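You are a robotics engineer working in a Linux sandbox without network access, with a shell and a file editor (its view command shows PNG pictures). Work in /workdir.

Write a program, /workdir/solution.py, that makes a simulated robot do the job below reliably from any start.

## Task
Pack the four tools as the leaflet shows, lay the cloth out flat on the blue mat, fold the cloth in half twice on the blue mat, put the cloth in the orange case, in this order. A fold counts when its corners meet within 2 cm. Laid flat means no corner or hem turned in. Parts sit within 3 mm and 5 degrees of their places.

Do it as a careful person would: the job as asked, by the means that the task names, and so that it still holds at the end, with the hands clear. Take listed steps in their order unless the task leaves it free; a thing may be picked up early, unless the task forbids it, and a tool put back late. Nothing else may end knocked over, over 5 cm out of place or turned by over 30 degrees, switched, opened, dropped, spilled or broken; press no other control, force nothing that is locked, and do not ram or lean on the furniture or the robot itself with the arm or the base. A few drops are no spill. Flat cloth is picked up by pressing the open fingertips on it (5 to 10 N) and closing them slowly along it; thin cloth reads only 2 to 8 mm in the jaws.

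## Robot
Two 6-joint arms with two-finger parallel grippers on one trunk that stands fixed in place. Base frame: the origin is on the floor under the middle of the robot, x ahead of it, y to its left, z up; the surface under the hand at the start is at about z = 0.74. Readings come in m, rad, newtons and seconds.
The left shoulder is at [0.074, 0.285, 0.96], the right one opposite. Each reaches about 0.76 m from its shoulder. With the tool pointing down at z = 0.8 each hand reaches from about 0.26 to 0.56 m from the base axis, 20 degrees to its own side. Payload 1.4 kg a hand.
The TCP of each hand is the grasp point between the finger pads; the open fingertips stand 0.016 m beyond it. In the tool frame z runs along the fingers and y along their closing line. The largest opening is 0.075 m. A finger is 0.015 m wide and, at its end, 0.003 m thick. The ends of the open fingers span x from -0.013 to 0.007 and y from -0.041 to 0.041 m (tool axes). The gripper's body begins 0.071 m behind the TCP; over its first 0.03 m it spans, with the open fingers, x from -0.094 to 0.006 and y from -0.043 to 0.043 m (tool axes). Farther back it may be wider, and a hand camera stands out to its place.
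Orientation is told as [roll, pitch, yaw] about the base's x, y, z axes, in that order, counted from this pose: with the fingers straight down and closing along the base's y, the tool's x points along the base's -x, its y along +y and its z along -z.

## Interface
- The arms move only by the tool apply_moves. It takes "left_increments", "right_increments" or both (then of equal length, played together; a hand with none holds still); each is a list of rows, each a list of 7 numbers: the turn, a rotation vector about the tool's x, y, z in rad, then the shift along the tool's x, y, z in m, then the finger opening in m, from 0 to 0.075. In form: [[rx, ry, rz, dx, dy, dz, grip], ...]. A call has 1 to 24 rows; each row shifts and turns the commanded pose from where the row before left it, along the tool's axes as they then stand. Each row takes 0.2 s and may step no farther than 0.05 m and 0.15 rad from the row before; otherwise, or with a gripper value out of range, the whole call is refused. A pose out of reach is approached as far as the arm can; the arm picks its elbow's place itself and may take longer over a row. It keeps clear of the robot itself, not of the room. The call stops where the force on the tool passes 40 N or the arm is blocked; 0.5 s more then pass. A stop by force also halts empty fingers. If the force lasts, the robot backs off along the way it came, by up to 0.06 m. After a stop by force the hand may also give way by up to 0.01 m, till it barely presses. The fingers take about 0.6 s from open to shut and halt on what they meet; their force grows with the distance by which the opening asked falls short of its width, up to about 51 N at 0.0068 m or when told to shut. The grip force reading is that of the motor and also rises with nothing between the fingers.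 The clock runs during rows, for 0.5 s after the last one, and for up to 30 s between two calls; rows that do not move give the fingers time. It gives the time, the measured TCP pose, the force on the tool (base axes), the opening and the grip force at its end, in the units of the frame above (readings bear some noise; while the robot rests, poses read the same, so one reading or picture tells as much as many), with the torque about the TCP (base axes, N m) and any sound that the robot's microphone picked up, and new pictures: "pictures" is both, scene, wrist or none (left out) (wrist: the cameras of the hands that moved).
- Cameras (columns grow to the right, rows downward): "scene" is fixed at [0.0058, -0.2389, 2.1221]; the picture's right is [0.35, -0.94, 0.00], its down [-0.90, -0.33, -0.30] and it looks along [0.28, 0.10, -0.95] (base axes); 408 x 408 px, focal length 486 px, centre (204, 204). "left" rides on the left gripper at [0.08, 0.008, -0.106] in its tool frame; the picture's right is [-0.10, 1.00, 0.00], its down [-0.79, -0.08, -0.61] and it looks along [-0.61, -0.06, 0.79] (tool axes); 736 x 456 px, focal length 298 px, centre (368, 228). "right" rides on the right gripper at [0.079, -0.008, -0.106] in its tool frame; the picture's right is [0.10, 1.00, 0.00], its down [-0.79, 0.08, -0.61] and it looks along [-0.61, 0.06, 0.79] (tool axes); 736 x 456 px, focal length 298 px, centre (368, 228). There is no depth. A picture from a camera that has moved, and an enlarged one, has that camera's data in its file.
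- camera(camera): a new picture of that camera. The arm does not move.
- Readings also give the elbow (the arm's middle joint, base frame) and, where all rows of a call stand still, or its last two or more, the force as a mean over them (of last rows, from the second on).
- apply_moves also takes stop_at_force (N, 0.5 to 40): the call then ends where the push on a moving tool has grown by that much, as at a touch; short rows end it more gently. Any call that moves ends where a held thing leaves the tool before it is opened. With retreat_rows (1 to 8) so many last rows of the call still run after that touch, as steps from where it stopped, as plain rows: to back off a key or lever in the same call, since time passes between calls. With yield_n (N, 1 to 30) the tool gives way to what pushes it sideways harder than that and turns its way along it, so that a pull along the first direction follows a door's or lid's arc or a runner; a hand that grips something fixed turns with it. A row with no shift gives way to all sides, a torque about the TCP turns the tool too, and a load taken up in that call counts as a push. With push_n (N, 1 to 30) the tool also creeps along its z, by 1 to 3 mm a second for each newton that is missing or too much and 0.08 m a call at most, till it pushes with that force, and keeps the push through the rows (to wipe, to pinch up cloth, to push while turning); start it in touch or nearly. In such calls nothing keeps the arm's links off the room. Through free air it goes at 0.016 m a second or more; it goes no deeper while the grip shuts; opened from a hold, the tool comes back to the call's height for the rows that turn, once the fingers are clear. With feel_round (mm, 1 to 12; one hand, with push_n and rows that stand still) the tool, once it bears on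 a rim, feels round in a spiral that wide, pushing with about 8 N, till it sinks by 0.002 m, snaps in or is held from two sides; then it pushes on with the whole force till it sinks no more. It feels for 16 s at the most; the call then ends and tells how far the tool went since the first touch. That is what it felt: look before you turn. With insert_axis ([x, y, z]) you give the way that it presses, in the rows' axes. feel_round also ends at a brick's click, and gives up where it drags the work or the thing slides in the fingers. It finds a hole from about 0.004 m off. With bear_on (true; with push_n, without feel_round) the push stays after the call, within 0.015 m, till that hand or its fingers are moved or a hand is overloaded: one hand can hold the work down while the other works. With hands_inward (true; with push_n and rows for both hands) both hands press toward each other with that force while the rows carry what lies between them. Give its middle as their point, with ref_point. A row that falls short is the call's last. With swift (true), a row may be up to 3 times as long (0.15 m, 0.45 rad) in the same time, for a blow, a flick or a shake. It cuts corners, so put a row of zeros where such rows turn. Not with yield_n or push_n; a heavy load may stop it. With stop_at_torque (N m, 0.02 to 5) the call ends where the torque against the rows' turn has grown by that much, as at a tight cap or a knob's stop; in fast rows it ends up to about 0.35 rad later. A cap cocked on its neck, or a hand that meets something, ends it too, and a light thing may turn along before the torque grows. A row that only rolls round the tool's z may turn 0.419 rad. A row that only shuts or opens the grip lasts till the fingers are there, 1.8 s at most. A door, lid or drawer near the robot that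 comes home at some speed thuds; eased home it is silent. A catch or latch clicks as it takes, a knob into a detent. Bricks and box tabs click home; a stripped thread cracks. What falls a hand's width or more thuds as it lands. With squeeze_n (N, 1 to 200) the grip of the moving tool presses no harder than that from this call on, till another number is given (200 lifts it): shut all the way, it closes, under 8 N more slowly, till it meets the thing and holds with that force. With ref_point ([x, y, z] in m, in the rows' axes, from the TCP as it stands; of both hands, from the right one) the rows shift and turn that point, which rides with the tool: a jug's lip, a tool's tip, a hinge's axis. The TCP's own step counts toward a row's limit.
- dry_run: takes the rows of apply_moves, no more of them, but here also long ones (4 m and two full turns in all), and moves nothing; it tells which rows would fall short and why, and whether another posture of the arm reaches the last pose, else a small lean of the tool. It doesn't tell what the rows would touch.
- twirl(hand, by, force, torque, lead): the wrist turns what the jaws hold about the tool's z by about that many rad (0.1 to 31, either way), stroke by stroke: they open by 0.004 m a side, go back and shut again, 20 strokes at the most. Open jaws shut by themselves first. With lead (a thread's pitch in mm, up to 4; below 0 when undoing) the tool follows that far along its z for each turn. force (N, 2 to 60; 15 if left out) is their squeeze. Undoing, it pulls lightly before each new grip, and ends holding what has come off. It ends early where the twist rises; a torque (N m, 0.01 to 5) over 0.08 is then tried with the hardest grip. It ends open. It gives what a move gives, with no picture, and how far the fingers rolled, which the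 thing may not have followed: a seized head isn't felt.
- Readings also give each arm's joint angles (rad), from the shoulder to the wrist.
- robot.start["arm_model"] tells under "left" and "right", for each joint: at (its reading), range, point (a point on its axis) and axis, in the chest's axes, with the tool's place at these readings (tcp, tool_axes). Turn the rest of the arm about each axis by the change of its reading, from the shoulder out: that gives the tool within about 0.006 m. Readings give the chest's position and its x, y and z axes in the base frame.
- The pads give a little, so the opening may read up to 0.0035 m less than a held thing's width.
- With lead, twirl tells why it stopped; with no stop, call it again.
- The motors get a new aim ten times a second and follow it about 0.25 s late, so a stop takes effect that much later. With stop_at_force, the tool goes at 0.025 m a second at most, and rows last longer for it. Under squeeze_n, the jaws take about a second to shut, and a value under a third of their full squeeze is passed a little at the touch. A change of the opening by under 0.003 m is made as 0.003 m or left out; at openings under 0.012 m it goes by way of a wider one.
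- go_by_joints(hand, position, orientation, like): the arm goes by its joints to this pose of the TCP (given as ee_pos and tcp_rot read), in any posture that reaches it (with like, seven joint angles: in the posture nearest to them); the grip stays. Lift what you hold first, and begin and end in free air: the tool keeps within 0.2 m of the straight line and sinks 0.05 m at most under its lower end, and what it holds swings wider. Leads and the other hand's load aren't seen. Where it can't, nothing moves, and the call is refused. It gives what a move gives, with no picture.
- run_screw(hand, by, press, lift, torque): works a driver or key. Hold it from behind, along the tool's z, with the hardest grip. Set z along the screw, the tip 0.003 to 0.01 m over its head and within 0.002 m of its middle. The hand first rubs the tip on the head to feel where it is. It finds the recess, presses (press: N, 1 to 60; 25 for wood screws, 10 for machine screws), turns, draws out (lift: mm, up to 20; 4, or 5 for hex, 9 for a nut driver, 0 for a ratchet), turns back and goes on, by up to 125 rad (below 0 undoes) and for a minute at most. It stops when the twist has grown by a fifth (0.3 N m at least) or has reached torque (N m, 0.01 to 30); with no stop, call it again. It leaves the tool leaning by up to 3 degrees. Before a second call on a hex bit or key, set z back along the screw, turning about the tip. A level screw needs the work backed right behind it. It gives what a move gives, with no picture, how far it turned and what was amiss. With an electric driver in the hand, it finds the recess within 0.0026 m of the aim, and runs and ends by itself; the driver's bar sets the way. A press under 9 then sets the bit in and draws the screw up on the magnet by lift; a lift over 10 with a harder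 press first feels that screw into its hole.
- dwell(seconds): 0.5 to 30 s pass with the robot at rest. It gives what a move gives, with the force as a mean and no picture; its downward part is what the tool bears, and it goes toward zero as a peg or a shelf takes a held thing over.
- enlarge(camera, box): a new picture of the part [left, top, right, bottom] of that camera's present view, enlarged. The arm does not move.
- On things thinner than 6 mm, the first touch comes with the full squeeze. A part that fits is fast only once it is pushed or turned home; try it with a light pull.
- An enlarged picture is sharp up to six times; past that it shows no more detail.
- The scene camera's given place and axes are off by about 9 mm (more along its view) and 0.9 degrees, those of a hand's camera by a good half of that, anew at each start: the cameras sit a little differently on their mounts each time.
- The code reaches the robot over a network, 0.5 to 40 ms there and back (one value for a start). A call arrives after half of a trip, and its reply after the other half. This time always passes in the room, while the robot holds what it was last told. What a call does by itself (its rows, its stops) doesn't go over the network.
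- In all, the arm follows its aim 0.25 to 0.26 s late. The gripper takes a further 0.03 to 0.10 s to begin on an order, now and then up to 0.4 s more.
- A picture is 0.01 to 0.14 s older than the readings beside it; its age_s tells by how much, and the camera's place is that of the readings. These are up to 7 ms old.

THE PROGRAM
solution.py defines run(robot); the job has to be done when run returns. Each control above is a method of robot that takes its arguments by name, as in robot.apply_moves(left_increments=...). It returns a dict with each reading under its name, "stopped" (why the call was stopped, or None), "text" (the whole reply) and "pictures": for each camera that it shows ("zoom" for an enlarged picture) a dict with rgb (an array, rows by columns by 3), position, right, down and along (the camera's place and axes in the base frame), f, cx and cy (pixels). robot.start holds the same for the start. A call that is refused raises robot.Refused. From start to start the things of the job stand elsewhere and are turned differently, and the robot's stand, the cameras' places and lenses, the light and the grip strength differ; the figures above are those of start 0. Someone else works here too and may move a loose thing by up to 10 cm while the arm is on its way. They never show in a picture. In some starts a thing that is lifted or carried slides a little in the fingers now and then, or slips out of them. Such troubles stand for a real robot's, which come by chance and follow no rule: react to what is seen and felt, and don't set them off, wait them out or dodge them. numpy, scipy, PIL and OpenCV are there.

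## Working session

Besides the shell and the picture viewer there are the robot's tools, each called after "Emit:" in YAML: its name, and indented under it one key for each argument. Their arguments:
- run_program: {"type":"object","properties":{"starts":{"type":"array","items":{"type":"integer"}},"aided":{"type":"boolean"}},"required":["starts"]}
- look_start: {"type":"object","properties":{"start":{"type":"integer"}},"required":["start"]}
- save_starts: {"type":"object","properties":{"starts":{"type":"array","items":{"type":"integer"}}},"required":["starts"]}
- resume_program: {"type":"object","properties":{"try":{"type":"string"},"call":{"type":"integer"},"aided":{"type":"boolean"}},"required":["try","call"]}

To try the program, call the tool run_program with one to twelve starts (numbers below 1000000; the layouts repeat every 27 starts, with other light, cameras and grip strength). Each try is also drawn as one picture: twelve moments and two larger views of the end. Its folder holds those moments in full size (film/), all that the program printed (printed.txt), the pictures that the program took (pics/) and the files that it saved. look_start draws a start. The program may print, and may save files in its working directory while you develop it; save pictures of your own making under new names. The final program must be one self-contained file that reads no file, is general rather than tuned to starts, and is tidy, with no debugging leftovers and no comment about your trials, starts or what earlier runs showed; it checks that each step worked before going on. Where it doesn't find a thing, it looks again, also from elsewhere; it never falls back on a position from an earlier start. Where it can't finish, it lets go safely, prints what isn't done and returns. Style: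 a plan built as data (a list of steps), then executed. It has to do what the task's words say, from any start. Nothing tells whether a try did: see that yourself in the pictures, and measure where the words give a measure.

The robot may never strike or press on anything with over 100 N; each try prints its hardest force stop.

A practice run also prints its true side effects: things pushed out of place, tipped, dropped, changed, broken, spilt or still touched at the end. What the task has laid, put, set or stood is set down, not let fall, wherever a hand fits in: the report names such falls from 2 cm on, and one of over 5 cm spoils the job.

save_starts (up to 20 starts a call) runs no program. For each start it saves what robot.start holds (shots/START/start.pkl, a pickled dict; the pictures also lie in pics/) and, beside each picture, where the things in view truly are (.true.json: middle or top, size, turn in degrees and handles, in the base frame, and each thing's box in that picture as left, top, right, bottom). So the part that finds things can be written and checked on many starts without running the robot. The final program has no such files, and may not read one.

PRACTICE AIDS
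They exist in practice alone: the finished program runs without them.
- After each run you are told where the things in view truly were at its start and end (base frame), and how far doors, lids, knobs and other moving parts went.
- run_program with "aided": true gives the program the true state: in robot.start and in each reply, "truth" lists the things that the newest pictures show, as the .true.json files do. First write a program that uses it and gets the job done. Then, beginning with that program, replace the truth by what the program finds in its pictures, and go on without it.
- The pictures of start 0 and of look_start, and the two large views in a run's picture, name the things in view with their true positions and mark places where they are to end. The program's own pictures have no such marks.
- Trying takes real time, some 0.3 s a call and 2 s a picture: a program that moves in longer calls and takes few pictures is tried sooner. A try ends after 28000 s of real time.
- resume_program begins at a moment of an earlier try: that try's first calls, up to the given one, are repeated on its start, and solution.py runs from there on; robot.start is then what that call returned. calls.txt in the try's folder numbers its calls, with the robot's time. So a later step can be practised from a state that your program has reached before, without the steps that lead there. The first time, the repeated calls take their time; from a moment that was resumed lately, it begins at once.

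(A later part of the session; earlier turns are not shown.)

```bash
cd /workdir/dev && cat src/40_rig.py
```

```text
# ------------------------------------------------------------------ motion

class Rig:
    """Moves and looks in true coordinates."""

    def __init__(self, robot):
        self.robot = robot
        self.arms = {hand: Arm(hand, robot.start) for hand in SIDE}
        self.mat = None
        self.blocks = {"platform": Block((0, 0, 0), (0.155, 0.47), 0.865, 0.79),
                       "trunk": Block((0, 0, 0), (0.11, 0.17), 1.05, 0.79)}
        self.reply = robot.start
        DBG.start(self)  #dbg

    def send(self, rows, **options):
        """Play rows for one or both hands; tell whether all of them ran."""
        count = len(next(iter(rows.values())))
        for first in range(0, count, 24):
            chunk = {hand + "_increments": rows[hand][first:first + 24] for hand in rows}
            self.reply = self.robot.apply_moves(pictures="none", **chunk, **options)
            for arm in self.arms.values():
                arm.read(self.reply)
            if self.reply["stopped"] or any("out of reach" in key for key in self.reply):
                return False
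        return True

    def follow(self, tracks, rest=0, **options):
        """Follow lists of (reading position, reading axes, opening), one list a hand."""
        rows = {}
        for hand, track in tracks.items():
            arm = self.arms[hand]
            rows[hand] = []
            for p, R, grip in track + track[-1:] * rest:
                last_p, last_R = arm.command
                rows[hand].append([*map(float, log_rot(last_R.T @ R)), *map(float, last_R.T @ (p - last_p)),
                                   float(np.clip(grip, 0, OPEN))])
                arm.command, arm.grip = (p, R), grip
        complete = self.send(rows, **options)
        if not complete:
            for hand in tracks:
                self.arms[hand].command = self.arms[hand].reading
        return complete

    def trace(self, stops, step=0.035, rows=1, **options):
        """Take hands straight from stop to stop; each maps a hand to its true (position, axes, opening or None)."""
        tracks = {hand: [] for hand in stops[0]}
        last = {hand: (*self.arms[hand].command, self.arms[hand].grip) for hand in tracks}
        for stop in stops:
            ways, count = {}, rows
            for hand, (p, R, grip) in stop.items():
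                before, q = last[hand], self.arms[hand].joints_for(np.asarray(p, float), R)
                if joint_room(q) < -0.02:
                    raise Trouble("a pose is out of the %s arm's reach" % hand)
                last[hand] = (*forward(hand, q)[:2], before[2] if grip is None else grip)
                shift, turn = last[hand][0] - before[0], log_rot(before[1].T @ last[hand][1])
                ways[hand] = before, shift, turn, last[hand][2] - before[2]
                count = max(count, int(np.ceil(max(norm(shift) / step, norm(turn) / 0.14))))
            for hand, ((p, R, grip), shift, turn, widening) in ways.items():
                tracks[hand] += [(p + u * shift, R @ exp_rot(u * turn), grip + u * widening)
                                 for u in np.linspace(0, 1, count + 1)[1:]]
        return self.follow(tracks, **options)

    def go(self, hand, p, R, grip=None, **options):
        return self.trace([{hand: (p, R, grip)}], **options)

    def set_grip(self, hand, grip, rows=1, **options):
        arm = self.arms[hand]
        return self.follow({hand: [(*arm.command, width) for width in np.linspace(arm.grip, grip, rows + 1)[1:]]},
                           **options)

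    def settle(self, poses, within=0.0008, tries=4):
        """Correct the commands till the hands truly rest at their poses."""
        for _ in range(tries):
            tracks = {}
            for hand, (p, R) in poses.items():
                arm = self.arms[hand]
                shift, turn = p - arm.pose[0], log_rot(R @ arm.pose[1].T)
                DBG.log("settle", hand, np.round(shift * 1000, 1), np.round(np.degrees(turn), 1))  #dbg
                if norm(shift) > within or norm(turn) > 20 * within:
                    share = min(0.9, 0.03 / (norm(shift) + 1e-9), 0.1 / (norm(turn) + 1e-9))
                    tracks[hand] = [(arm.command[0] + share * shift, exp_rot(share * turn) @ arm.command[1], arm.grip)]
            if not tracks:
                break
            self.follow(tracks)

    def look(self, hand, window=None, learn=True):
        """A picture from a hand's camera, placed by the arm's model and, where it shows, by the mat."""
        arm = self.arms[hand]
        if window is None:
            picture = self.robot.camera(camera=hand)["pictures"][hand]
        else:
            picture = self.robot.enlarge(camera=hand, box=[int(round(b)) for b in window])["pictures"]["zoom"]
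        view = View(picture, arm.gain)
        view.p, view.R, slopes = arm.camera(arm.q, arm.travel)
        other = self.arms[OTHER[hand]]
        links = [centre + box(*[(-radius, radius)] * 3) * 0.8 for centre, radius in zip(other.balls, BALL_RADII)]
        solids = arm.solids(False) + other.solids(True) + links[len(HAND_BALLS):] + [PLATFORM]
        view.blocked = grown(view.shadow(solids), view.f / 45)
        if learn and window is None and self.mat is not None:
            before = view.p, view.R  #dbg
            evidence = register(view, self.mat, slopes @ arm.spread @ slopes.T + 2 * VIEW_SPREAD)
            DBG.log("register", hand, evidence is not None, np.round((view.p - before[0]) * 1000, 1), np.round(np.degrees(log_rot(view.R @ before[1].T)), 2))  #dbg
            if evidence:
                arm.learn(view, evidence)
        DBG.view(hand, view, picture)  #dbg
        return view

    def room(self, pose, balls, opening, skip):
        """The least gap between an arm, in each of many postures, and the things around it, itself included."""
        p, R, joints, _ = pose
        count = len(HAND_BALLS)
        own = np.concatenate([balls[:, -6:], joints[:, :1], joints[:, :1] - 0.08 * UP], 1)
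        gap = np.minimum(ball_gap(balls[:, :count], own, BALL_RADII[:count, None] + 0.045),
                         carried(HAND_CORNERS, p, R)[..., 2].min(1) - MAT_Z + 0.008)
        for name, block in self.blocks.items():
            if name not in skip:
                gaps = block.distance(balls[:, :-3]) - BALL_RADII[:-3]
                of_hand = gaps[:, :count].min(1)
                near = of_hand < 0.025 + opening / 2
                of_hand[near] = block.distance(carried(hand_points(round(opening * 1000)), p[near], R[near])).min(1)
                gap = np.min([gap, of_hand, gaps[:, count:].min(1)], 0)
        return gap

    def gaps(self, postures, opening, skip=()):
        """For many postures of one arm or both: each arm's room, and the gap between the arms.

        The robot keeps its arms apart where it reckons them to be, so that gap counts too.
        """
        found, balls = [], {}
        for hand, arm in self.arms.items():
            q = np.reshape(postures.get(hand, arm.q), (-1, 6))
            pose = arm.true_pose(q)
            balls[hand] = np.array([link_balls(*pose), link_balls(*forward(hand, q))])
            if hand in postures:
                found.append(self.room(pose, balls[hand][0], opening, skip))
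        if not set(skip) & set(SIDE):
            found.append(ball_gap(*balls.values(), BALL_RADII[:, None] + BALL_RADII).min(0))
        return np.stack(found, -1).reshape(next(iter(postures.values())).shape[:-1] + (-1,))

    def lack(self, postures, opening, skip=(), gap=0.018, slack=0.07):
        """How much postures lack room or reach: zero if they have plenty, one if they have none to spare."""
        reach = np.stack([joint_room(q) for q in postures.values()], -1)
        return norm(np.maximum(1 - np.concatenate([self.gaps(postures, opening, skip) / gap, reach / slack], -1), 0))

    def posed(self, wishes, last=None, opening=0.0, **options):
        """Poses for {hand: (fingertips, attitude)} that have room, with attitudes near these and the last ones.

        Gives the poses by hand, and how much they lack room.
        """
        tips, wanted = (np.array(values, float) for values in zip(*wishes.values()))
        last = np.array([attitude((last[hand] if last else self.arms[hand].pose)[1]) for hand in wishes])
        last[:, 0] = wanted[:, 0] + wrap(last[:, 0] - wanted[:, 0])

        def poses(angles):
            axes = aim(*parts(angles))
            return {hand: (tips[k] - TIP * axes[..., k, :, 2], axes[..., k, :, :]) for k, hand in enumerate(wishes)}

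        def lack(angles):
            return self.lack({hand: self.arms[hand].joints_for(*pose) for hand, pose in poses(angles).items()},
                             opening, **options)

        def cost(angles):
            return ((angles - wanted) ** 2 + 0.5 * (angles - last) ** 2).sum((1, 2)) + 6 * lack(angles) ** 2

        best = minimise(cost, np.linspace(wanted, last, 4), 0.3)
        return poses(best), lack(best)

    def carry(self, stops, grip=None, skip=(), **options):
        """Take hands through stops of {hand: (fingertips, attitude)}, leaning and turning them where room needs it."""
        goals, poses = [], None
        for stop in stops:
            poses, lack = self.posed(stop, poses, max(grip or 0, *(self.arms[hand].grip for hand in stop)), skip=skip)
            if lack > 0.7: DBG.log("tight", round(lack, 2), {h: (np.round(g[0], 3).tolist(), np.round(np.degrees(attitude(g[1]))).tolist(), round(joint_room(self.arms[h].joints_for(*g)), 2)) for h, g in poses.items()}, np.round(self.gaps({h: self.arms[h].joints_for(*g) for h, g in poses.items()}, 0), 3))  #dbg
            if lack > 1.5:
                raise Trouble("the arms have no room for a move")
            goals.append({hand: (*pose, grip) for hand, pose in poses.items()})
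        for _ in range(3):
            if self.trace(goals, **options):
                return
            away = [sum(norm(p - self.arms[hand].pose[0]) for hand, (p, _, _) in goal.items()) for goal in goals]
            goals = goals[min(int(np.argmin(away)) + 1, len(goals) - 1):]
        raise Trouble("the arms were stopped on their way")

    def shift(self, hands, *steps, **options):
        """Move fingertips to offsets from where they are, keeping the hands' attitudes where there is room."""
        now = {hand: (self.arms[hand].tip, attitude(self.arms[hand].pose[1])) for hand in hands}
        self.carry([{hand: (tip + step, angles) for hand, (tip, angles) in now.items()} for step in steps], **options)

    def viewpoint(self, hand, points, distances, upright=1.0, away_from=(), lowest=0.84, count=4000):
        """A tool pose from which the hand's camera sees points well, from other directions than the given eyes."""
        arm = self.arms[hand]
        points = np.asarray(points, float)
        middle = points.mean(0)
        lens_p, lens_R = arm.lens()
        draw = np.random.default_rng(len(away_from)).uniform
        heading = bearing(middle - shoulder(hand)) + draw(-1.0, 1.0, count)
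        angles = np.c_[heading, -draw(-0.5, 1.2, count), draw(-1.3, 1.3, count) * draw(0, 1, count)]
        axes = Rotation.from_euler("ZYZ", angles).as_matrix() @ DOWN
        camera = View({"rgb": np.zeros((456, 736, 3)), "f": 297.6, "cx": 368, "cy": 228, "position": lens_p,
                       **dict(zip(("right", "down", "along"), lens_R.T))}, 1.0)
        camera.blocked = grown(camera.shadow(finger_solids(arm.grip) + HAND_BODY), 12)
        spot = lens_p + unit(camera.sight(draw((200, 30), (536, 260), (count, 2))) @ lens_R.T) * draw(
            *distances, (count, 1))
        tcp = middle - np.einsum("nij,nj->ni", axes, spot)
        eyes = tcp + axes @ lens_p
        pixels = camera.pixels(np.einsum("nji,nmj->nmi", axes, points - tcp[:, None]))
        seen = camera.free(pixels) & ((pixels > 12) & (pixels < camera.size - 12)).all(-1)
        rays = unit(points - eyes[:, None])
        ledge = (PLATFORM[-1, 2] - eyes[:, None, 2]) / np.minimum(rays[..., 2], -1e-3)
        seen &= (eyes[:, None, 0] + ledge * rays[..., 0] > PLATFORM[-1, 0] + 0.01) | (points[:, 2] > PLATFORM[-1, 2])
        for centre, radius in zip(self.arms[OTHER[hand]].balls, BALL_RADII):
            depth = np.einsum("nmi,ni->nm", rays, centre - eyes)
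            seen &= (norm(centre - eyes)[:, None] ** 2 - depth ** 2 > radius ** 2) | (depth < 0)
        score = (4 * seen.mean(1) + 2 * upright * -rays[..., 2].mean(1) - 0.5 * norm(eyes - middle) / distances[1]
                 - 0.3 * norm(tcp - arm.pose[0]) - 0.1 * np.abs(angles[:, 2]))
        for eye in away_from:
            score += 2 * np.minimum(norm(unit(eyes - middle) - unit(eye - middle)), 0.5)
        postures = arm.joints_for(tcp, axes)
        order = [i for i in np.argsort(-score) if tcp[i, 2] > lowest and joint_room(postures[i]) > 0.05]
        for first in range(0, len(order), 100):
            some = np.array(order[first:first + 100])
            for i in some[self.gaps({hand: postures[some]}, arm.grip).min(1) > 0.03]:
                DBG.log("viewpoint", hand, np.round(tcp[i], 2), np.round(angles[i], 2), seen[i].mean())  #dbg
                return tcp[i], axes[i]
        raise Trouble("no place to look from")

    def route(self, goals, opening):
        """Postures, by step and hand, that lead through free air to the goals' poses; None if no way is found."""
        arms = [self.arms[hand] for hand in goals]
        start = np.array([inverse(arm.hand, *arm.command) for arm in arms])
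        end = np.array([arm.joints_for(np.asarray(p, float), R) for arm, (p, R, _) in zip(arms, goals.values())])

        def way(detours, count):
            bends = np.maximum(1 - 3 * np.abs(np.linspace(0, 1, count)[:, None] - [1 / 3, 2 / 3]), 0)
            return np.linspace(start, end, count) + np.einsum("ck,...khj->...chj", bends, detours)

        def spare(postures):
            """How far each step is from having too little room, which may be less near a tight start or end."""
            by_hand = dict(zip(goals, np.moveaxis(postures, -2, 0)))
            heights = [self.arms[hand].true_pose(q)[0][..., 2:] - MAT_Z - 0.035 for hand, q in by_hand.items()]
            gaps = np.concatenate([self.gaps(by_hand, opening), joint_room(postures) / 2, *heights], -1)
            run = 0.04 * np.cumsum(np.abs(np.diff(postures, axis=-3, prepend=postures[..., :1, :, :])).max((-1, -2)), -1)
            need = np.minimum(gaps[..., :1, :] + run[..., None], gaps[..., -1:, :] + (run[..., -1:] - run)[..., None])
            return (gaps - np.minimum(need, 0.025) + 0.004).min(-1), gaps.min(-1)

        def cost(detours):
            postures = way(detours, 22)
            length = norm(np.diff(postures, axis=1) * [1.5, 1.5, 1.5, 1, 1, 0.7]).max(-1).sum(-1)
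            return length + 60 * np.maximum(-spare(postures)[0], 0).sum(-1)

        best = np.zeros((2,) + start.shape)
        if spare(way(best, 40))[0].min() < 0:
            lifts = np.array([[inverse(arm.hand, forward(arm.hand, q)[0] + 0.03 * UP, forward(arm.hand, q)[1]) - q
                               for arm, q in zip(arms, postures)] for postures in (start, end)]).clip(-0.2, 0.2)
            waits = np.array([start - end, end - start]) / 3
            seeds = [high * lifts + waits * np.reshape(wait, (2, 1, 1)) for high in (0, 1.5, 3, 5)
                     for wait in itertools.product((0, 1), repeat=2)]
            for spread in (0.15, 0.5):
                best = minimise(cost, seeds + [best], spread, rounds=4, count=40)
                if spare(way(best, 40))[0].min() > -0.006:
                    break
        postures = way(best, 121)
        margin, gaps = spare(postures)
        DBG.log("travel", list(goals), round(np.abs(best).max(), 2), round(margin.min(), 3), round(gaps.min(), 3))  #dbg
        return postures if margin.min() > -0.012 and gaps.min() > min(0.003, gaps[[0, -1]].min() - 0.006) else None

    def travel(self, goals, rest=0, parking=False):
        """Take hands through free air to their true (position, axes, opening or None), keeping clear of things."""
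        grips = {hand: self.arms[hand].grip if grip is None else grip for hand, (_, _, grip) in goals.items()}
        for attempt in range(3):
            postures = self.route(goals, max(*grips.values(), *(self.arms[hand].grip for hand in goals)))
            if postures is None:
                idle = [hand for hand in SIDE if not self.arms[hand].holding and (len(goals) == 2 or hand not in goals)]
                if attempt >= len(idle) or parking:
                    break
                self.park(idle[attempt])
                continue
            poses = [forward(hand, postures[:, k])[:2] for k, hand in enumerate(goals)]
            picked = [0]
            for i in range(1, len(postures)):
                if i + 1 == len(postures) or any(
                        norm(p[i + 1] - p[picked[-1]]) > 0.046 or norm(log_rot(R[picked[-1]].T @ R[i + 1])) > 0.145
                        for p, R in poses):
                    picked.append(i)
            if self.follow({hand: [(p[i], R[i], grips[hand]) for i in picked[1:]] for hand, (p, R) in zip(goals, poses)},
                           rest=rest):
                return
        raise Trouble("no clear way for the %s arm" % " and ".join(goals))

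    def park(self, hand):
        self.travel({hand: (np.array([0.3, 0.42 * SIDE[hand], 1.0]), aim(0.3 * SIDE[hand], 0.3), None)}, parking=True)

    def survey(self, hand, points, distances, **options):
        self.travel({hand: (*self.viewpoint(hand, points, distances, **options), None)}, rest=1)
        return self.look(hand)
```

```bash
cd /workdir/dev && cat src/70_cloth.py
```

```text
# ------------------------------------------------------- handling the cloth

HEM = 0.008
AHEAD = np.array([1.0, 0.0])
PINCH_TRIES = ((0.040, 8.5), (0.048, 10.0), (0.058, 10.0))


class Pinch:
    """A place to take the cloth, closing along a line give or take play.

    From a side, the outer finger stands just inside spot and does all the closing; else spot is their middle.
    The fingers may stand up to leeway from there so as to be wholly on the cloth.
    """

    def __init__(self, hand, spot, closing, wide_side=(0, 0), from_side=False, play=0.5, leeway=0.012, tilt=0.0):
        self.hand, self.spot, self.closing, self.wide_side = hand, spot, closing, np.asarray(wide_side)
        self.from_side, self.play, self.leeway, self.tilt = from_side, play, leeway, tilt

    def middle(self, width):
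        return self.spot + self.from_side * self.closing * (width / 2 + HEM)

    def pose(self, middle, heading, tilt):
        R = aim(heading, tilt)
        return at(np.broadcast_to(middle, R.shape[:-2] + (2,)), MAT_Z + 0.0075 * np.abs(np.sin(tilt))) - TIP * R[..., 2], R

    def draw(self, R, width):
        """The hand's shift while it closes, which leaves the inner finger and the cloth under it at rest."""
        return self.from_side * np.sign(R[..., :2, 1] @ self.closing)[..., None] * R[..., 1] * width / 2

    def awkwardness(self, heading, tilt):
        turn = wrap(heading - bearing(left_of(self.closing)), np.pi)
        return (0.4 * (turn / self.play) ** 2 + (tilt - self.tilt) ** 2
                + 0.5 * (norm(self.wide_side) - along(heading) @ self.wide_side))


def plan_pinches(rig, sheet, pinches, width=PINCH_TRIES[0][0], stroke=(0.0, 0.0)):
    """Poses by hand for one pinch or for two at once, and how awkward they are; None if there are none."""
    middles = [pinch.middle(width) for pinch in pinches]

    def poses(angles):
        return {pinch.hand: pinch.pose(middles[k], *parts(angles[..., k, :])) for k, pinch in enumerate(pinches)}

    def lack(angles):
        postures, strain = {}, 0
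        for pinch, (p, R) in zip(pinches, poses(angles).values()):
            arm = rig.arms[pinch.hand]
            q = postures[pinch.hand] = arm.joints_for(np.array([p + 0.035 * UP, p, p + pinch.draw(R, width) + at(stroke, 0.0)]), R)
            strain += np.maximum(1 - joint_room(arm.strained(q[1:], -10 * UP)).min(0) / 0.04, 0)
        return rig.lack(postures, width, gap=0.014, slack=0.05).max(0) + strain

    def cost(angles):
        return 6 * lack(angles) ** 2 + sum(pinch.awkwardness(*parts(angles[..., k, :])) for k, pinch in enumerate(pinches))

    choices = [[(bearing(pinch.closing) + side * np.pi / 2, tilt) for side in (-1, 1) for tilt in (-0.45, -0.2, 0, 0.2, 0.45)]
               for pinch in pinches]
    best = minimise(cost, list(itertools.product(*choices)), [[pinch.play, 0.2] for pinch in pinches], count=60)
    for k, pinch in enumerate(pinches):
        tips = middles[k] + np.outer([-0.5, 0.5], left_of(along(best[k, 0]))) * (width + 0.003)
        middles[k] = middles[k] + sheet.footing(tips, along(best[k, 0]), pinch.leeway)
    if lack(best) > 0.6:
        best = minimise(cost, [best], 0.08, rounds=3, count=60)
    DBG.log("plan", np.round(np.degrees(best)).tolist(), round(lack(best), 2), round(cost(best), 2))  #dbg
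    return (poses(best), cost(best)) if lack(best) < 0.8 and cost(best) < 7 else None


def press_down(rig, poses, newtons, exactly=False):
    """From just above, set the fingertips down at poses and press."""
    if exactly:
        rig.trace([{hand: (p + 0.012 * UP, R, None) for hand, (p, R) in poses.items()}], step=0.02)
        rig.settle({hand: (p + 0.012 * UP, R) for hand, (p, R) in poses.items()}, 0.002, 2)
    rig.trace([{hand: (p + 0.004 * UP, R, None) for hand, (p, R) in poses.items()},
               {hand: (*rig.arms[hand].pressing(p, R, newtons), None) for hand, (p, R) in poses.items()}],
              step=0.014, rest=1)
    DBG.log("pressed", {h: np.round((rig.arms[h].pose[0] - poses[h][0]) * 1000).tolist() for h in poses})  #dbg


def take_cloth(rig, sheet, pinches, tries=PINCH_TRIES, exactly=False):
    """Pinch the cloth and lift it a little. Gives, by hand, the spot of the cloth that the fingertips hold."""
    held = {}
    for width, force in tries:
        plan = plan_pinches(rig, sheet, pinches, width)
        if plan is None:
            break
        poses = plan[0]
        rig.travel({hand: (p + 0.035 * UP, R, width) for hand, (p, R) in poses.items()})
        for hand, (p, R) in poses.items():
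            if sheet.differs(rig.look(hand, learn=False), p[:2]):
                raise Trouble("the cloth has been moved")
        press_down(rig, poses, force, exactly)
        draws = {pinch.hand: pinch.draw(poses[pinch.hand][1], width) for pinch in pinches}
        shut = {hand: (*rig.arms[hand].pressing(p + draws[hand], R, force, 100 * draws[hand]), 0.0)
                for hand, (p, R) in poses.items()}
        for _ in range(3):
            if rig.trace([shut], rows=7, rest=3):
                break
        DBG.log("shut", {h: (rig.arms[h].opening, np.round((rig.arms[h].pose[0] - poses[h][0] - draws[h]) * 1000).tolist()) for h in poses})  #dbg
        tips = {hand: rig.arms[hand].tip[:2] for hand in poses}
        rig.shift(poses, 0.025 * UP, step=0.02, rest=1)
        DBG.log("PINCH", width, {h: (rig.arms[h].opening, np.round(np.degrees(attitude(R)[:2])).tolist(), np.round(p[:2], 3).tolist()) for h, (p, R) in poses.items()})  #dbg
        held.update({hand: tips[hand] for hand in poses if rig.arms[hand].holding})
        pinches = [pinch for pinch in pinches if pinch.hand not in held]
        if not pinches:
            return held
    raise Trouble("the cloth could not be pinched")


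def carry_cloth(rig, stops, **options):
    """Take the cloth through stops of {hand: (fingertips, heading)}."""
    rig.carry([{hand: (tip, (heading, 0, 0)) for hand, (tip, heading) in stop.items()} for stop in stops], **options)
    if not all(rig.arms[hand].holding for hand in stops[0]):
        raise Trouble("the cloth slipped out of the fingers")


def lay_out(rig, depth, end, way, across, slack=None, floor=0.024):
    """Let the cloth hang to a depth between the hands, and draw it out along way till their middle is at end.

    The left hand ends to the across side. Unless a slack is given, the cloth is pulled till it is taut.
    """
    def hands_line():
        return (rig.arms["left"].tip - rig.arms["right"].tip)[:2]

    def stop(point, span, share=1.0):
        half = at(along(bearing(line) + share * turn) * span / 2, 0.0)
        return {hand: (point + SIDE[hand] * half, headings[hand] + share * turn) for hand in SIDE}

    middle, line = (rig.arms["left"].tip + rig.arms["right"].tip) / 2, hands_line()
    turn = wrap(bearing(across) - bearing(line))
    headings = {hand: attitude(arm.pose[1])[0] for hand, arm in rig.arms.items()}
    span = norm(line) - (slack or 0.0)
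    start = end - way * (depth + 0.06)
    start[0] = np.clip(start[0], 0.235 + abs(across[0]) * span / 2, rig.mat[0] + 0.21 - abs(across[0]) * span / 2)
    top = MAT_Z + depth + 0.045
    carry_cloth(rig, [stop(at(middle[:2] + (start - middle[:2]) * u ** 2, middle[2] + (top - middle[2]) * np.sin(u * np.pi / 2)),
                           span, min(1.0, 1.3 * u)) for u in np.linspace(0.15, 1, 6)], rest=2)
    for _ in range(4 * (slack is None)):
        span = norm(hands_line()) + 0.055
        carry_cloth(rig, [stop(at(start, top), span)], step=0.012, rest=1)
        DBG.log("stretch", round(span, 3), round(norm(hands_line()), 3))  #dbg
        if span - norm(hands_line()) > 0.024 or span > 1.4 * CLOTH:
            span = norm(hands_line()) + 0.016
            break
    DBG.cloth("hung")  #dbg
    carry_cloth(rig, [stop(at(start + share * (end - start), MAT_Z + z), span) for share, z in (
        (0.0, depth + 0.02), (0.3, 0.72 * depth), (0.6, 0.36 * depth + floor / 3), (0.87, floor + 0.006), (1.0, floor))],
        step=0.028)
    DBG.cloth("laid")  #dbg
    return norm(hands_line())


def topple_ridge(rig, hands, outward, **options):
    """Open so that the inner finger stays and then brushes the pinched ridge over."""
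    rig.shift(hands, at(0.02 * outward, 0.0), grip=0.04, rows=4, rest=1, **options)
    rig.shift(hands, at(0.025 * outward, 0.006), at(0.03 * outward, 0.06), step=0.018, **options)
    DBG.cloth("released")  #dbg


def press_hem_flat(rig, sheet, outward, width=0.046, force=6.0):
    """Set the pinched corners down, press them, and open while drawing them outward."""
    stroke = (width / 2 + 0.025) * outward
    starts = {hand: arm.tip[:2] - 0.012 * outward for hand, arm in rig.arms.items()}
    plan = plan_pinches(rig, sheet, [Pinch(hand, start + stroke, outward, -8 * rig.arms[hand].pose[1][:2, 0], play=0.6, leeway=0.0)
                                     for hand, start in starts.items()], width)
    if plan is None:
        return topple_ridge(rig, SIDE, outward)
    rig.trace([{hand: (*rig.arms[hand].pressing(p - at(stroke, 0.0), R, force), 0.0) for hand, (p, R) in plan[0].items()}],
              step=0.012, rest=1)
    rig.trace([{hand: (*rig.arms[hand].pressing(p, R, force, 2.0 * outward), width) for hand, (p, R) in plan[0].items()}],
              rows=8, rest=2)
    rig.shift(SIDE, 0.06 * UP, step=0.025)
    DBG.cloth("released")  #dbg


def stroke_cloth(rig, sheet, touches, stroke, width=0.004, force=5.5):
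    """Press fingertips on the cloth and draw them along by stroke. Tells whether they had room for it."""
    length, way = norm(stroke), unit(stroke)
    plan = plan_pinches(rig, sheet, touches, width, stroke)
    if plan is None:
        return False
    poses = plan[0]
    rig.travel({hand: (p + 0.035 * UP, R, width) for hand, (p, R) in poses.items()})
    press_down(rig, poses, force, exactly=True)
    starts, pulls = {hand: rig.arms[hand].tip[:2] for hand in poses}, dict.fromkeys(poses, 0.6 * force)
    for _ in range(3):
        rig.trace([{hand: (*rig.arms[hand].pressing(p + at(stroke, 0.0), R, force, pulls[hand] * way), None)
                    for hand, (p, R) in poses.items()}], step=0.012, rest=1)
        shorts = {hand: length - (rig.arms[hand].tip[:2] - starts[hand]) @ way for hand in poses}
        DBG.log("stroke", round(length, 3), np.round(list(shorts.values()), 3))  #dbg
        if max(shorts.values()) < 0.004:
            break
        pulls = {hand: pulls[hand] + np.clip(150 * shorts[hand], 0, 2.5) for hand in poses}
    rig.shift(poses, 0.035 * UP, step=0.025)
    DBG.cloth("stroked")  #dbg
    return True


def put_cloth_down(rig):
    """Lower whatever the hands still hold of the cloth onto the mat and let go."""
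    for hand, arm in rig.arms.items():
        if arm.holding:
            near_mat = np.clip(arm.tip[:2], rig.mat[:2] - [0.08, 0.12], rig.mat[:2] + [0.12, 0.2])
            if not rig.arms[OTHER[hand]].holding and arm.tip[2] > 0.82:
                rig.park(OTHER[hand])
            stops = np.linspace(arm.tip, at(near_mat if arm.tip[2] > 0.82 else arm.tip, MAT_Z + 0.02), 5)[1:]
            rig.carry([{hand: (tip, (attitude(arm.pose[1])[0], 0, 0))} for tip in stops])
            rig.set_grip(hand, 0.03, rest=1)
            rig.shift([hand], 0.07 * UP)


def patch_of_table(middle, half_x, half_y):
    spots = at(middle, MAT_Z) + box(np.linspace(-half_x, half_x, 5), np.linspace(-half_y, half_y, 5), (0,))
    return spots[spots[:, 0] > 0.19]


def complete_sheet(rig, views, hands):
    """The cloth's outline, with more views of whatever part of it is hidden."""
    sheet = Sheet(views)
    for _ in range(2):
        if len(sheet.hidden) < 12:
            break
        spots = at(sheet.hidden[::len(sheet.hidden) // 12], MAT_Z)
        hand = min(hands, key=lambda h: norm(spots.mean(0) - shoulder(h)))
        sheet = Sheet(sheet.views + [rig.survey(hand, spots, (0.25, 0.45), upright=2)])
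    return sheet


def watch_mat(rig):
    """The cloth's outline as both hands see it from above the mat's near side."""
    poses, _ = rig.posed({hand: ([0.31, 0.8 * rig.mat[1] + 0.115 * SIDE[hand], 1.0], (0, 0, 0)) for hand in SIDE},
                         {hand: (None, DOWN) for hand in SIDE})
    rig.travel({hand: (*pose, 0.0) for hand, pose in poses.items()}, rest=1)
    views = [rig.look(hand) for hand in SIDE]
    try:
        return complete_sheet(rig, views, SIDE)
    except Trouble:
        return find_cloth(rig)


def watch_patch(rig, hand, patch):
    """The cloth's outline on a patch of the table, from two sides."""
    view = rig.survey(hand, patch, (0.25, 0.45), upright=2)
    return Sheet([view, rig.survey(hand, patch, (0.25, 0.45), upright=2, away_from=[view.p])])


def find_cloth(rig):
    """Look for the cloth beside the mat and on it."""
    rig.park("right")
    for shift in ([0.0, 0.33], [0.0, 0.05], [0.1, 0.45], [-0.05, 0.55]):
        view = rig.survey("left", patch_of_table(rig.mat[:2] + shift, 0.15, 0.17), (0.3, 0.5), upright=2)
        try:
            rough = Sheet([view])
        except Trouble:
            continue
        spots = at(rough.rim[::len(rough.rim) // 20], MAT_Z)
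        return complete_sheet(rig, [view, rig.survey("left", spots, (0.3, 0.5), upright=2, away_from=[view.p])], ["left"])
    raise Trouble("the cloth is nowhere to be seen")


# -------------------------------------------------------- spreading the cloth

def site_on_mat(rig, wanted, half):
    """The place nearest to a wanted one at which a thing of some half size lies on the mat."""
    play = np.maximum(MAT_HALF - half - 0.014, 0)
    return np.clip(wanted, rig.mat[:2] - play, rig.mat[:2] + play)


def cloth_site(rig):
    return site_on_mat(rig, [0.40, max(0.0, 0.02 + rig.mat[1] / 2)], CLOTH / 2)


def hem_pinch(hand, corner, other_end, inward):
    """A pinch at one end of an edge whose ridge runs along that edge."""
    return Pinch(hand, corner + 0.014 * unit(other_end - corner), inward, 0.3 * unit(other_end - corner),
                 from_side=True, leeway=0.024)


def lay_by_hem(rig, sheet, way, site):
    """Lay the cloth, held at both ends of an edge, around a site. Gives the side that trailed."""
    hem = 0.048
    lay_out(rig, CLOTH - hem, site + way * (CLOTH / 2 - hem - 0.012), way, left_of(AHEAD))
    press_hem_flat(rig, sheet, way)
    return -way


def open_crumple(rig, sheet, tried):
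    """Find an edge of a crumpled cloth and lay it out by that edge. Gives the side that trailed.

    Drawn out by a tip, the cloth ends in a corner; spread between tip and corner, a third corner trails.
    """
    rig.park("right")
    tips = sorted(sheet.corners(), key=lambda c: min(c.flaw, 0.9 + 0.5 * c.angle) - 8 * norm(c.point - sheet.middle)
                  + sum(norm(c.point - spot) < 0.03 for spot in tried))
    pinches = (Pinch("left", tip.point + 0.02 * tip.inward, left_of(tip.inward), -0.3 * tip.inward, play=1.0) for tip in tips)
    pinch = next((pinch for pinch in pinches if plan_pinches(rig, sheet, [pinch])), None)
    if pinch is None:
        raise Trouble("no tip of the cloth is in reach")
    tried.append(pinch.spot)
    take_cloth(rig, sheet, [pinch])
    left, y = rig.arms["left"], max(rig.mat[1] - 0.17, -0.13)
    heading = attitude(left.pose[1])[0]
    carry_cloth(rig, [{"left": stop} for stop in (
        (at(left.tip, 0.86), heading), ((0.18 + left.tip[0] / 2, left.tip[1], 1.02), heading / 2),
        ((0.36, (left.tip[1] + y) / 2, 1.13), 0.0), ((0.33, y + 0.04, 1.16), -0.3), ((0.32, y, 1.15), -0.4))], rest=2)
    carry_cloth(rig, [{"left": stop} for stop in (
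        ((0.34, y + 0.07, 1.09), -0.2), ((0.38, y + 0.19, 0.99), 0.3), ((0.42, y + 0.3, 0.87), 0.8), ((0.45, y + 0.39, 0.77), 1.2))])
    DBG.cloth("drawn")  #dbg

    sheet = watch_patch(rig, "right", patch_of_table([0.35, y + 0.1], 0.09, 0.11))
    tail = Corner(sheet, int(norm(sheet.rim - left.tip[:2]).argmax()))
    side = int(tail.lengths[1] > tail.lengths[0])
    edge = tail.stretches[side]
    spot = edge[min(len(edge) - 8, 25)] if len(edge) > 20 else tail.point
    inward = unit(unit(left.tip[:2] - spot) + (1 - 2 * side) * left_of(unit(edge[-1] - edge[0])))
    take_cloth(rig, sheet, [Pinch("right", spot + 0.02 * inward, left_of(inward), play=1.2, leeway=0.016)])
    y = max(rig.mat[1] + 0.03, 0.02)
    span = lay_out(rig, 0.22, np.array([0.30, y]), -AHEAD, left_of(AHEAD))
    topple_ridge(rig, ["right"], -AHEAD)

    sheet = watch_patch(rig, "right", patch_of_table([0.46, y], 0.09, 0.13))
    corners = [c for c in sheet.corners() if norm(c.point - left.tip[:2]) > 0.15] or sheet.corners()
    apex = max(corners, key=lambda c: c.point[0] - 0.015 * min(c.flaw, 2) + 0.2 * min(norm(c.point - left.tip[:2]), CLOTH))
    DBG.log("apex", round(span, 3), np.round(apex.point, 3), round(apex.flaw, 1))  #dbg
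    take_cloth(rig, sheet, [hem_pinch("right", apex.point, left.tip[:2], left_of(unit(left.tip[:2] - apex.point)))])
    return lay_by_hem(rig, sheet, AHEAD, np.array([0.41, cloth_site(rig)[1]]))


def likely_edges(sheet, trailing):
    """Pairs of corners, with the cloth on their left, likeliest to be the ends of an edge first."""
    hindmost = (sheet.rim @ trailing).max()
    edges = []
    for first, second in itertools.permutations(sheet.corners(), 2):
        ends = np.array([first.point, second.point])
        length, inward = norm(ends[1] - ends[0]), left_of(unit(ends[1] - ends[0]))
        beyond = ((ends[0] - sheet.rim) @ inward).max()
        doubt = (abs(length - CLOTH) + 1.5 * beyond + 0.015 * (min(first.flaw, 2.5) + min(second.flaw, 2.5))
                 + 0.15 * (hindmost - ends @ trailing).sum())
        if length > 0.19 and doubt < 0.24:
            edges.append((doubt, ends))
    return [ends for _, ends in sorted(edges, key=lambda edge: edge[0])]


def lay_by_edge(rig, sheet, trailing):
    """Lift the cloth by both ends of an edge and lay it on its site. Gives the side that trailed, or None."""
    for ends in likely_edges(sheet, trailing)[:4]:
        inward = left_of(unit(ends[1] - ends[0]))
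        shares = [(("right", "left"), AHEAD), (("left", "right"), -AHEAD)][::1 if inward[0] < 0 else -1]
        for hands, way in shares[:1 if abs(inward[0]) > 0.6 else 2]:
            pinches = [hem_pinch(hands[k], ends[k], ends[1 - k], inward) for k in (0, 1)]
            if plan_pinches(rig, sheet, pinches):
                DBG.log("edge", np.round(ends, 3).tolist(), way[0])  #dbg
                take_cloth(rig, sheet, pinches)
                return lay_by_hem(rig, sheet, way, cloth_site(rig))
    return None


def dents_of(rig, sheet):
    """How far the outline falls short of a whole square at its far, left, near and right side.

    None if the outline is far from a square that lies on the mat and is turned like it.
    """
    frame = np.roll(sheet.frame(), -1, 0)
    sides = np.roll(frame, -1, 0) - frame
    lines = np.linspace(frame, frame + sides, 21, axis=1)
    dents = -sheet.depth(lines[:, 3:-3]).min(1)
    blunt = -sheet.depth(frame)
    spill = (np.abs(place((0, 0, -rig.mat[2]), sheet.rim - rig.mat[:2])) - MAT_HALF).max()
    DBG.log("flat?", np.round(norm(sides[[1, 0]]), 3), np.round(dents * 1000).astype(int), np.round(blunt * 1000).astype(int), round(sheet.area / CLOTH ** 2, 3), round(spill, 3), round(bearing(sides[3]), 2))  #dbg
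    if (np.abs(norm(sides) / CLOTH - 0.99).max() > 0.1 or sheet.area < 0.8 * CLOTH ** 2 or spill > 0.02
            or abs(wrap(bearing(sides[0]), np.pi / 2)) > 0.25):
        return None
    return np.maximum(dents, 0.8 * np.maximum(blunt, np.roll(blunt, -1))) + np.maximum(CLOTH - np.roll(norm(sides), 1), 0)


def draw_edge(rig, sheet, outward, length):
    """Press on both corners of the far or the near edge and draw them outward, which pulls a ridge flat."""
    touches = []
    for hand in SIDE:
        diagonal = unit(outward + SIDE[hand] * left_of(AHEAD))
        corner = sheet.rim[(sheet.rim @ diagonal).argmax()]
        touches.append(Pinch(hand, corner - 0.016 * diagonal, outward, play=2.0, leeway=0.01))
    return stroke_cloth(rig, sheet, touches, length * outward)


def spread_cloth(rig, sheet=None, trailing=None):
    tried, drawn = [], 0
    sheet = sheet or find_cloth(rig)
    for _ in range(10):
        dents = dents_of(rig, sheet)
        if dents is not None and dents.max() < 0.015 and sheet.area > 0.95 * CLOTH ** 2:
            return sheet
        try:
            leading = 2 * (trailing is not None and trailing[0] > 0)
            if dents is not None and trailing is not None and drawn < 2 and dents[leading] > 0.008 and dents[[1, 3]].max() < 0.04:
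                drawn += 1
                draw_edge(rig, sheet, -trailing, min(dents[leading] + 0.012, 0.05))
            else:
                drawn = 0
                trailing = None if trailing is None else lay_by_edge(rig, sheet, trailing)
                if trailing is None:
                    trailing = open_crumple(rig, sheet, tried)
        except Trouble as trouble:
            DBG.log("TROUBLE", trouble, where(trouble))  #dbg
            put_cloth_down(rig)
            trailing = AHEAD if trailing is None else trailing
        sheet = watch_mat(rig)
        DBG.checkpoint(sheet_views=[v.n for v in sheet.views], trailing=trailing)  #dbg
    raise Trouble("the cloth does not lie flat")
```

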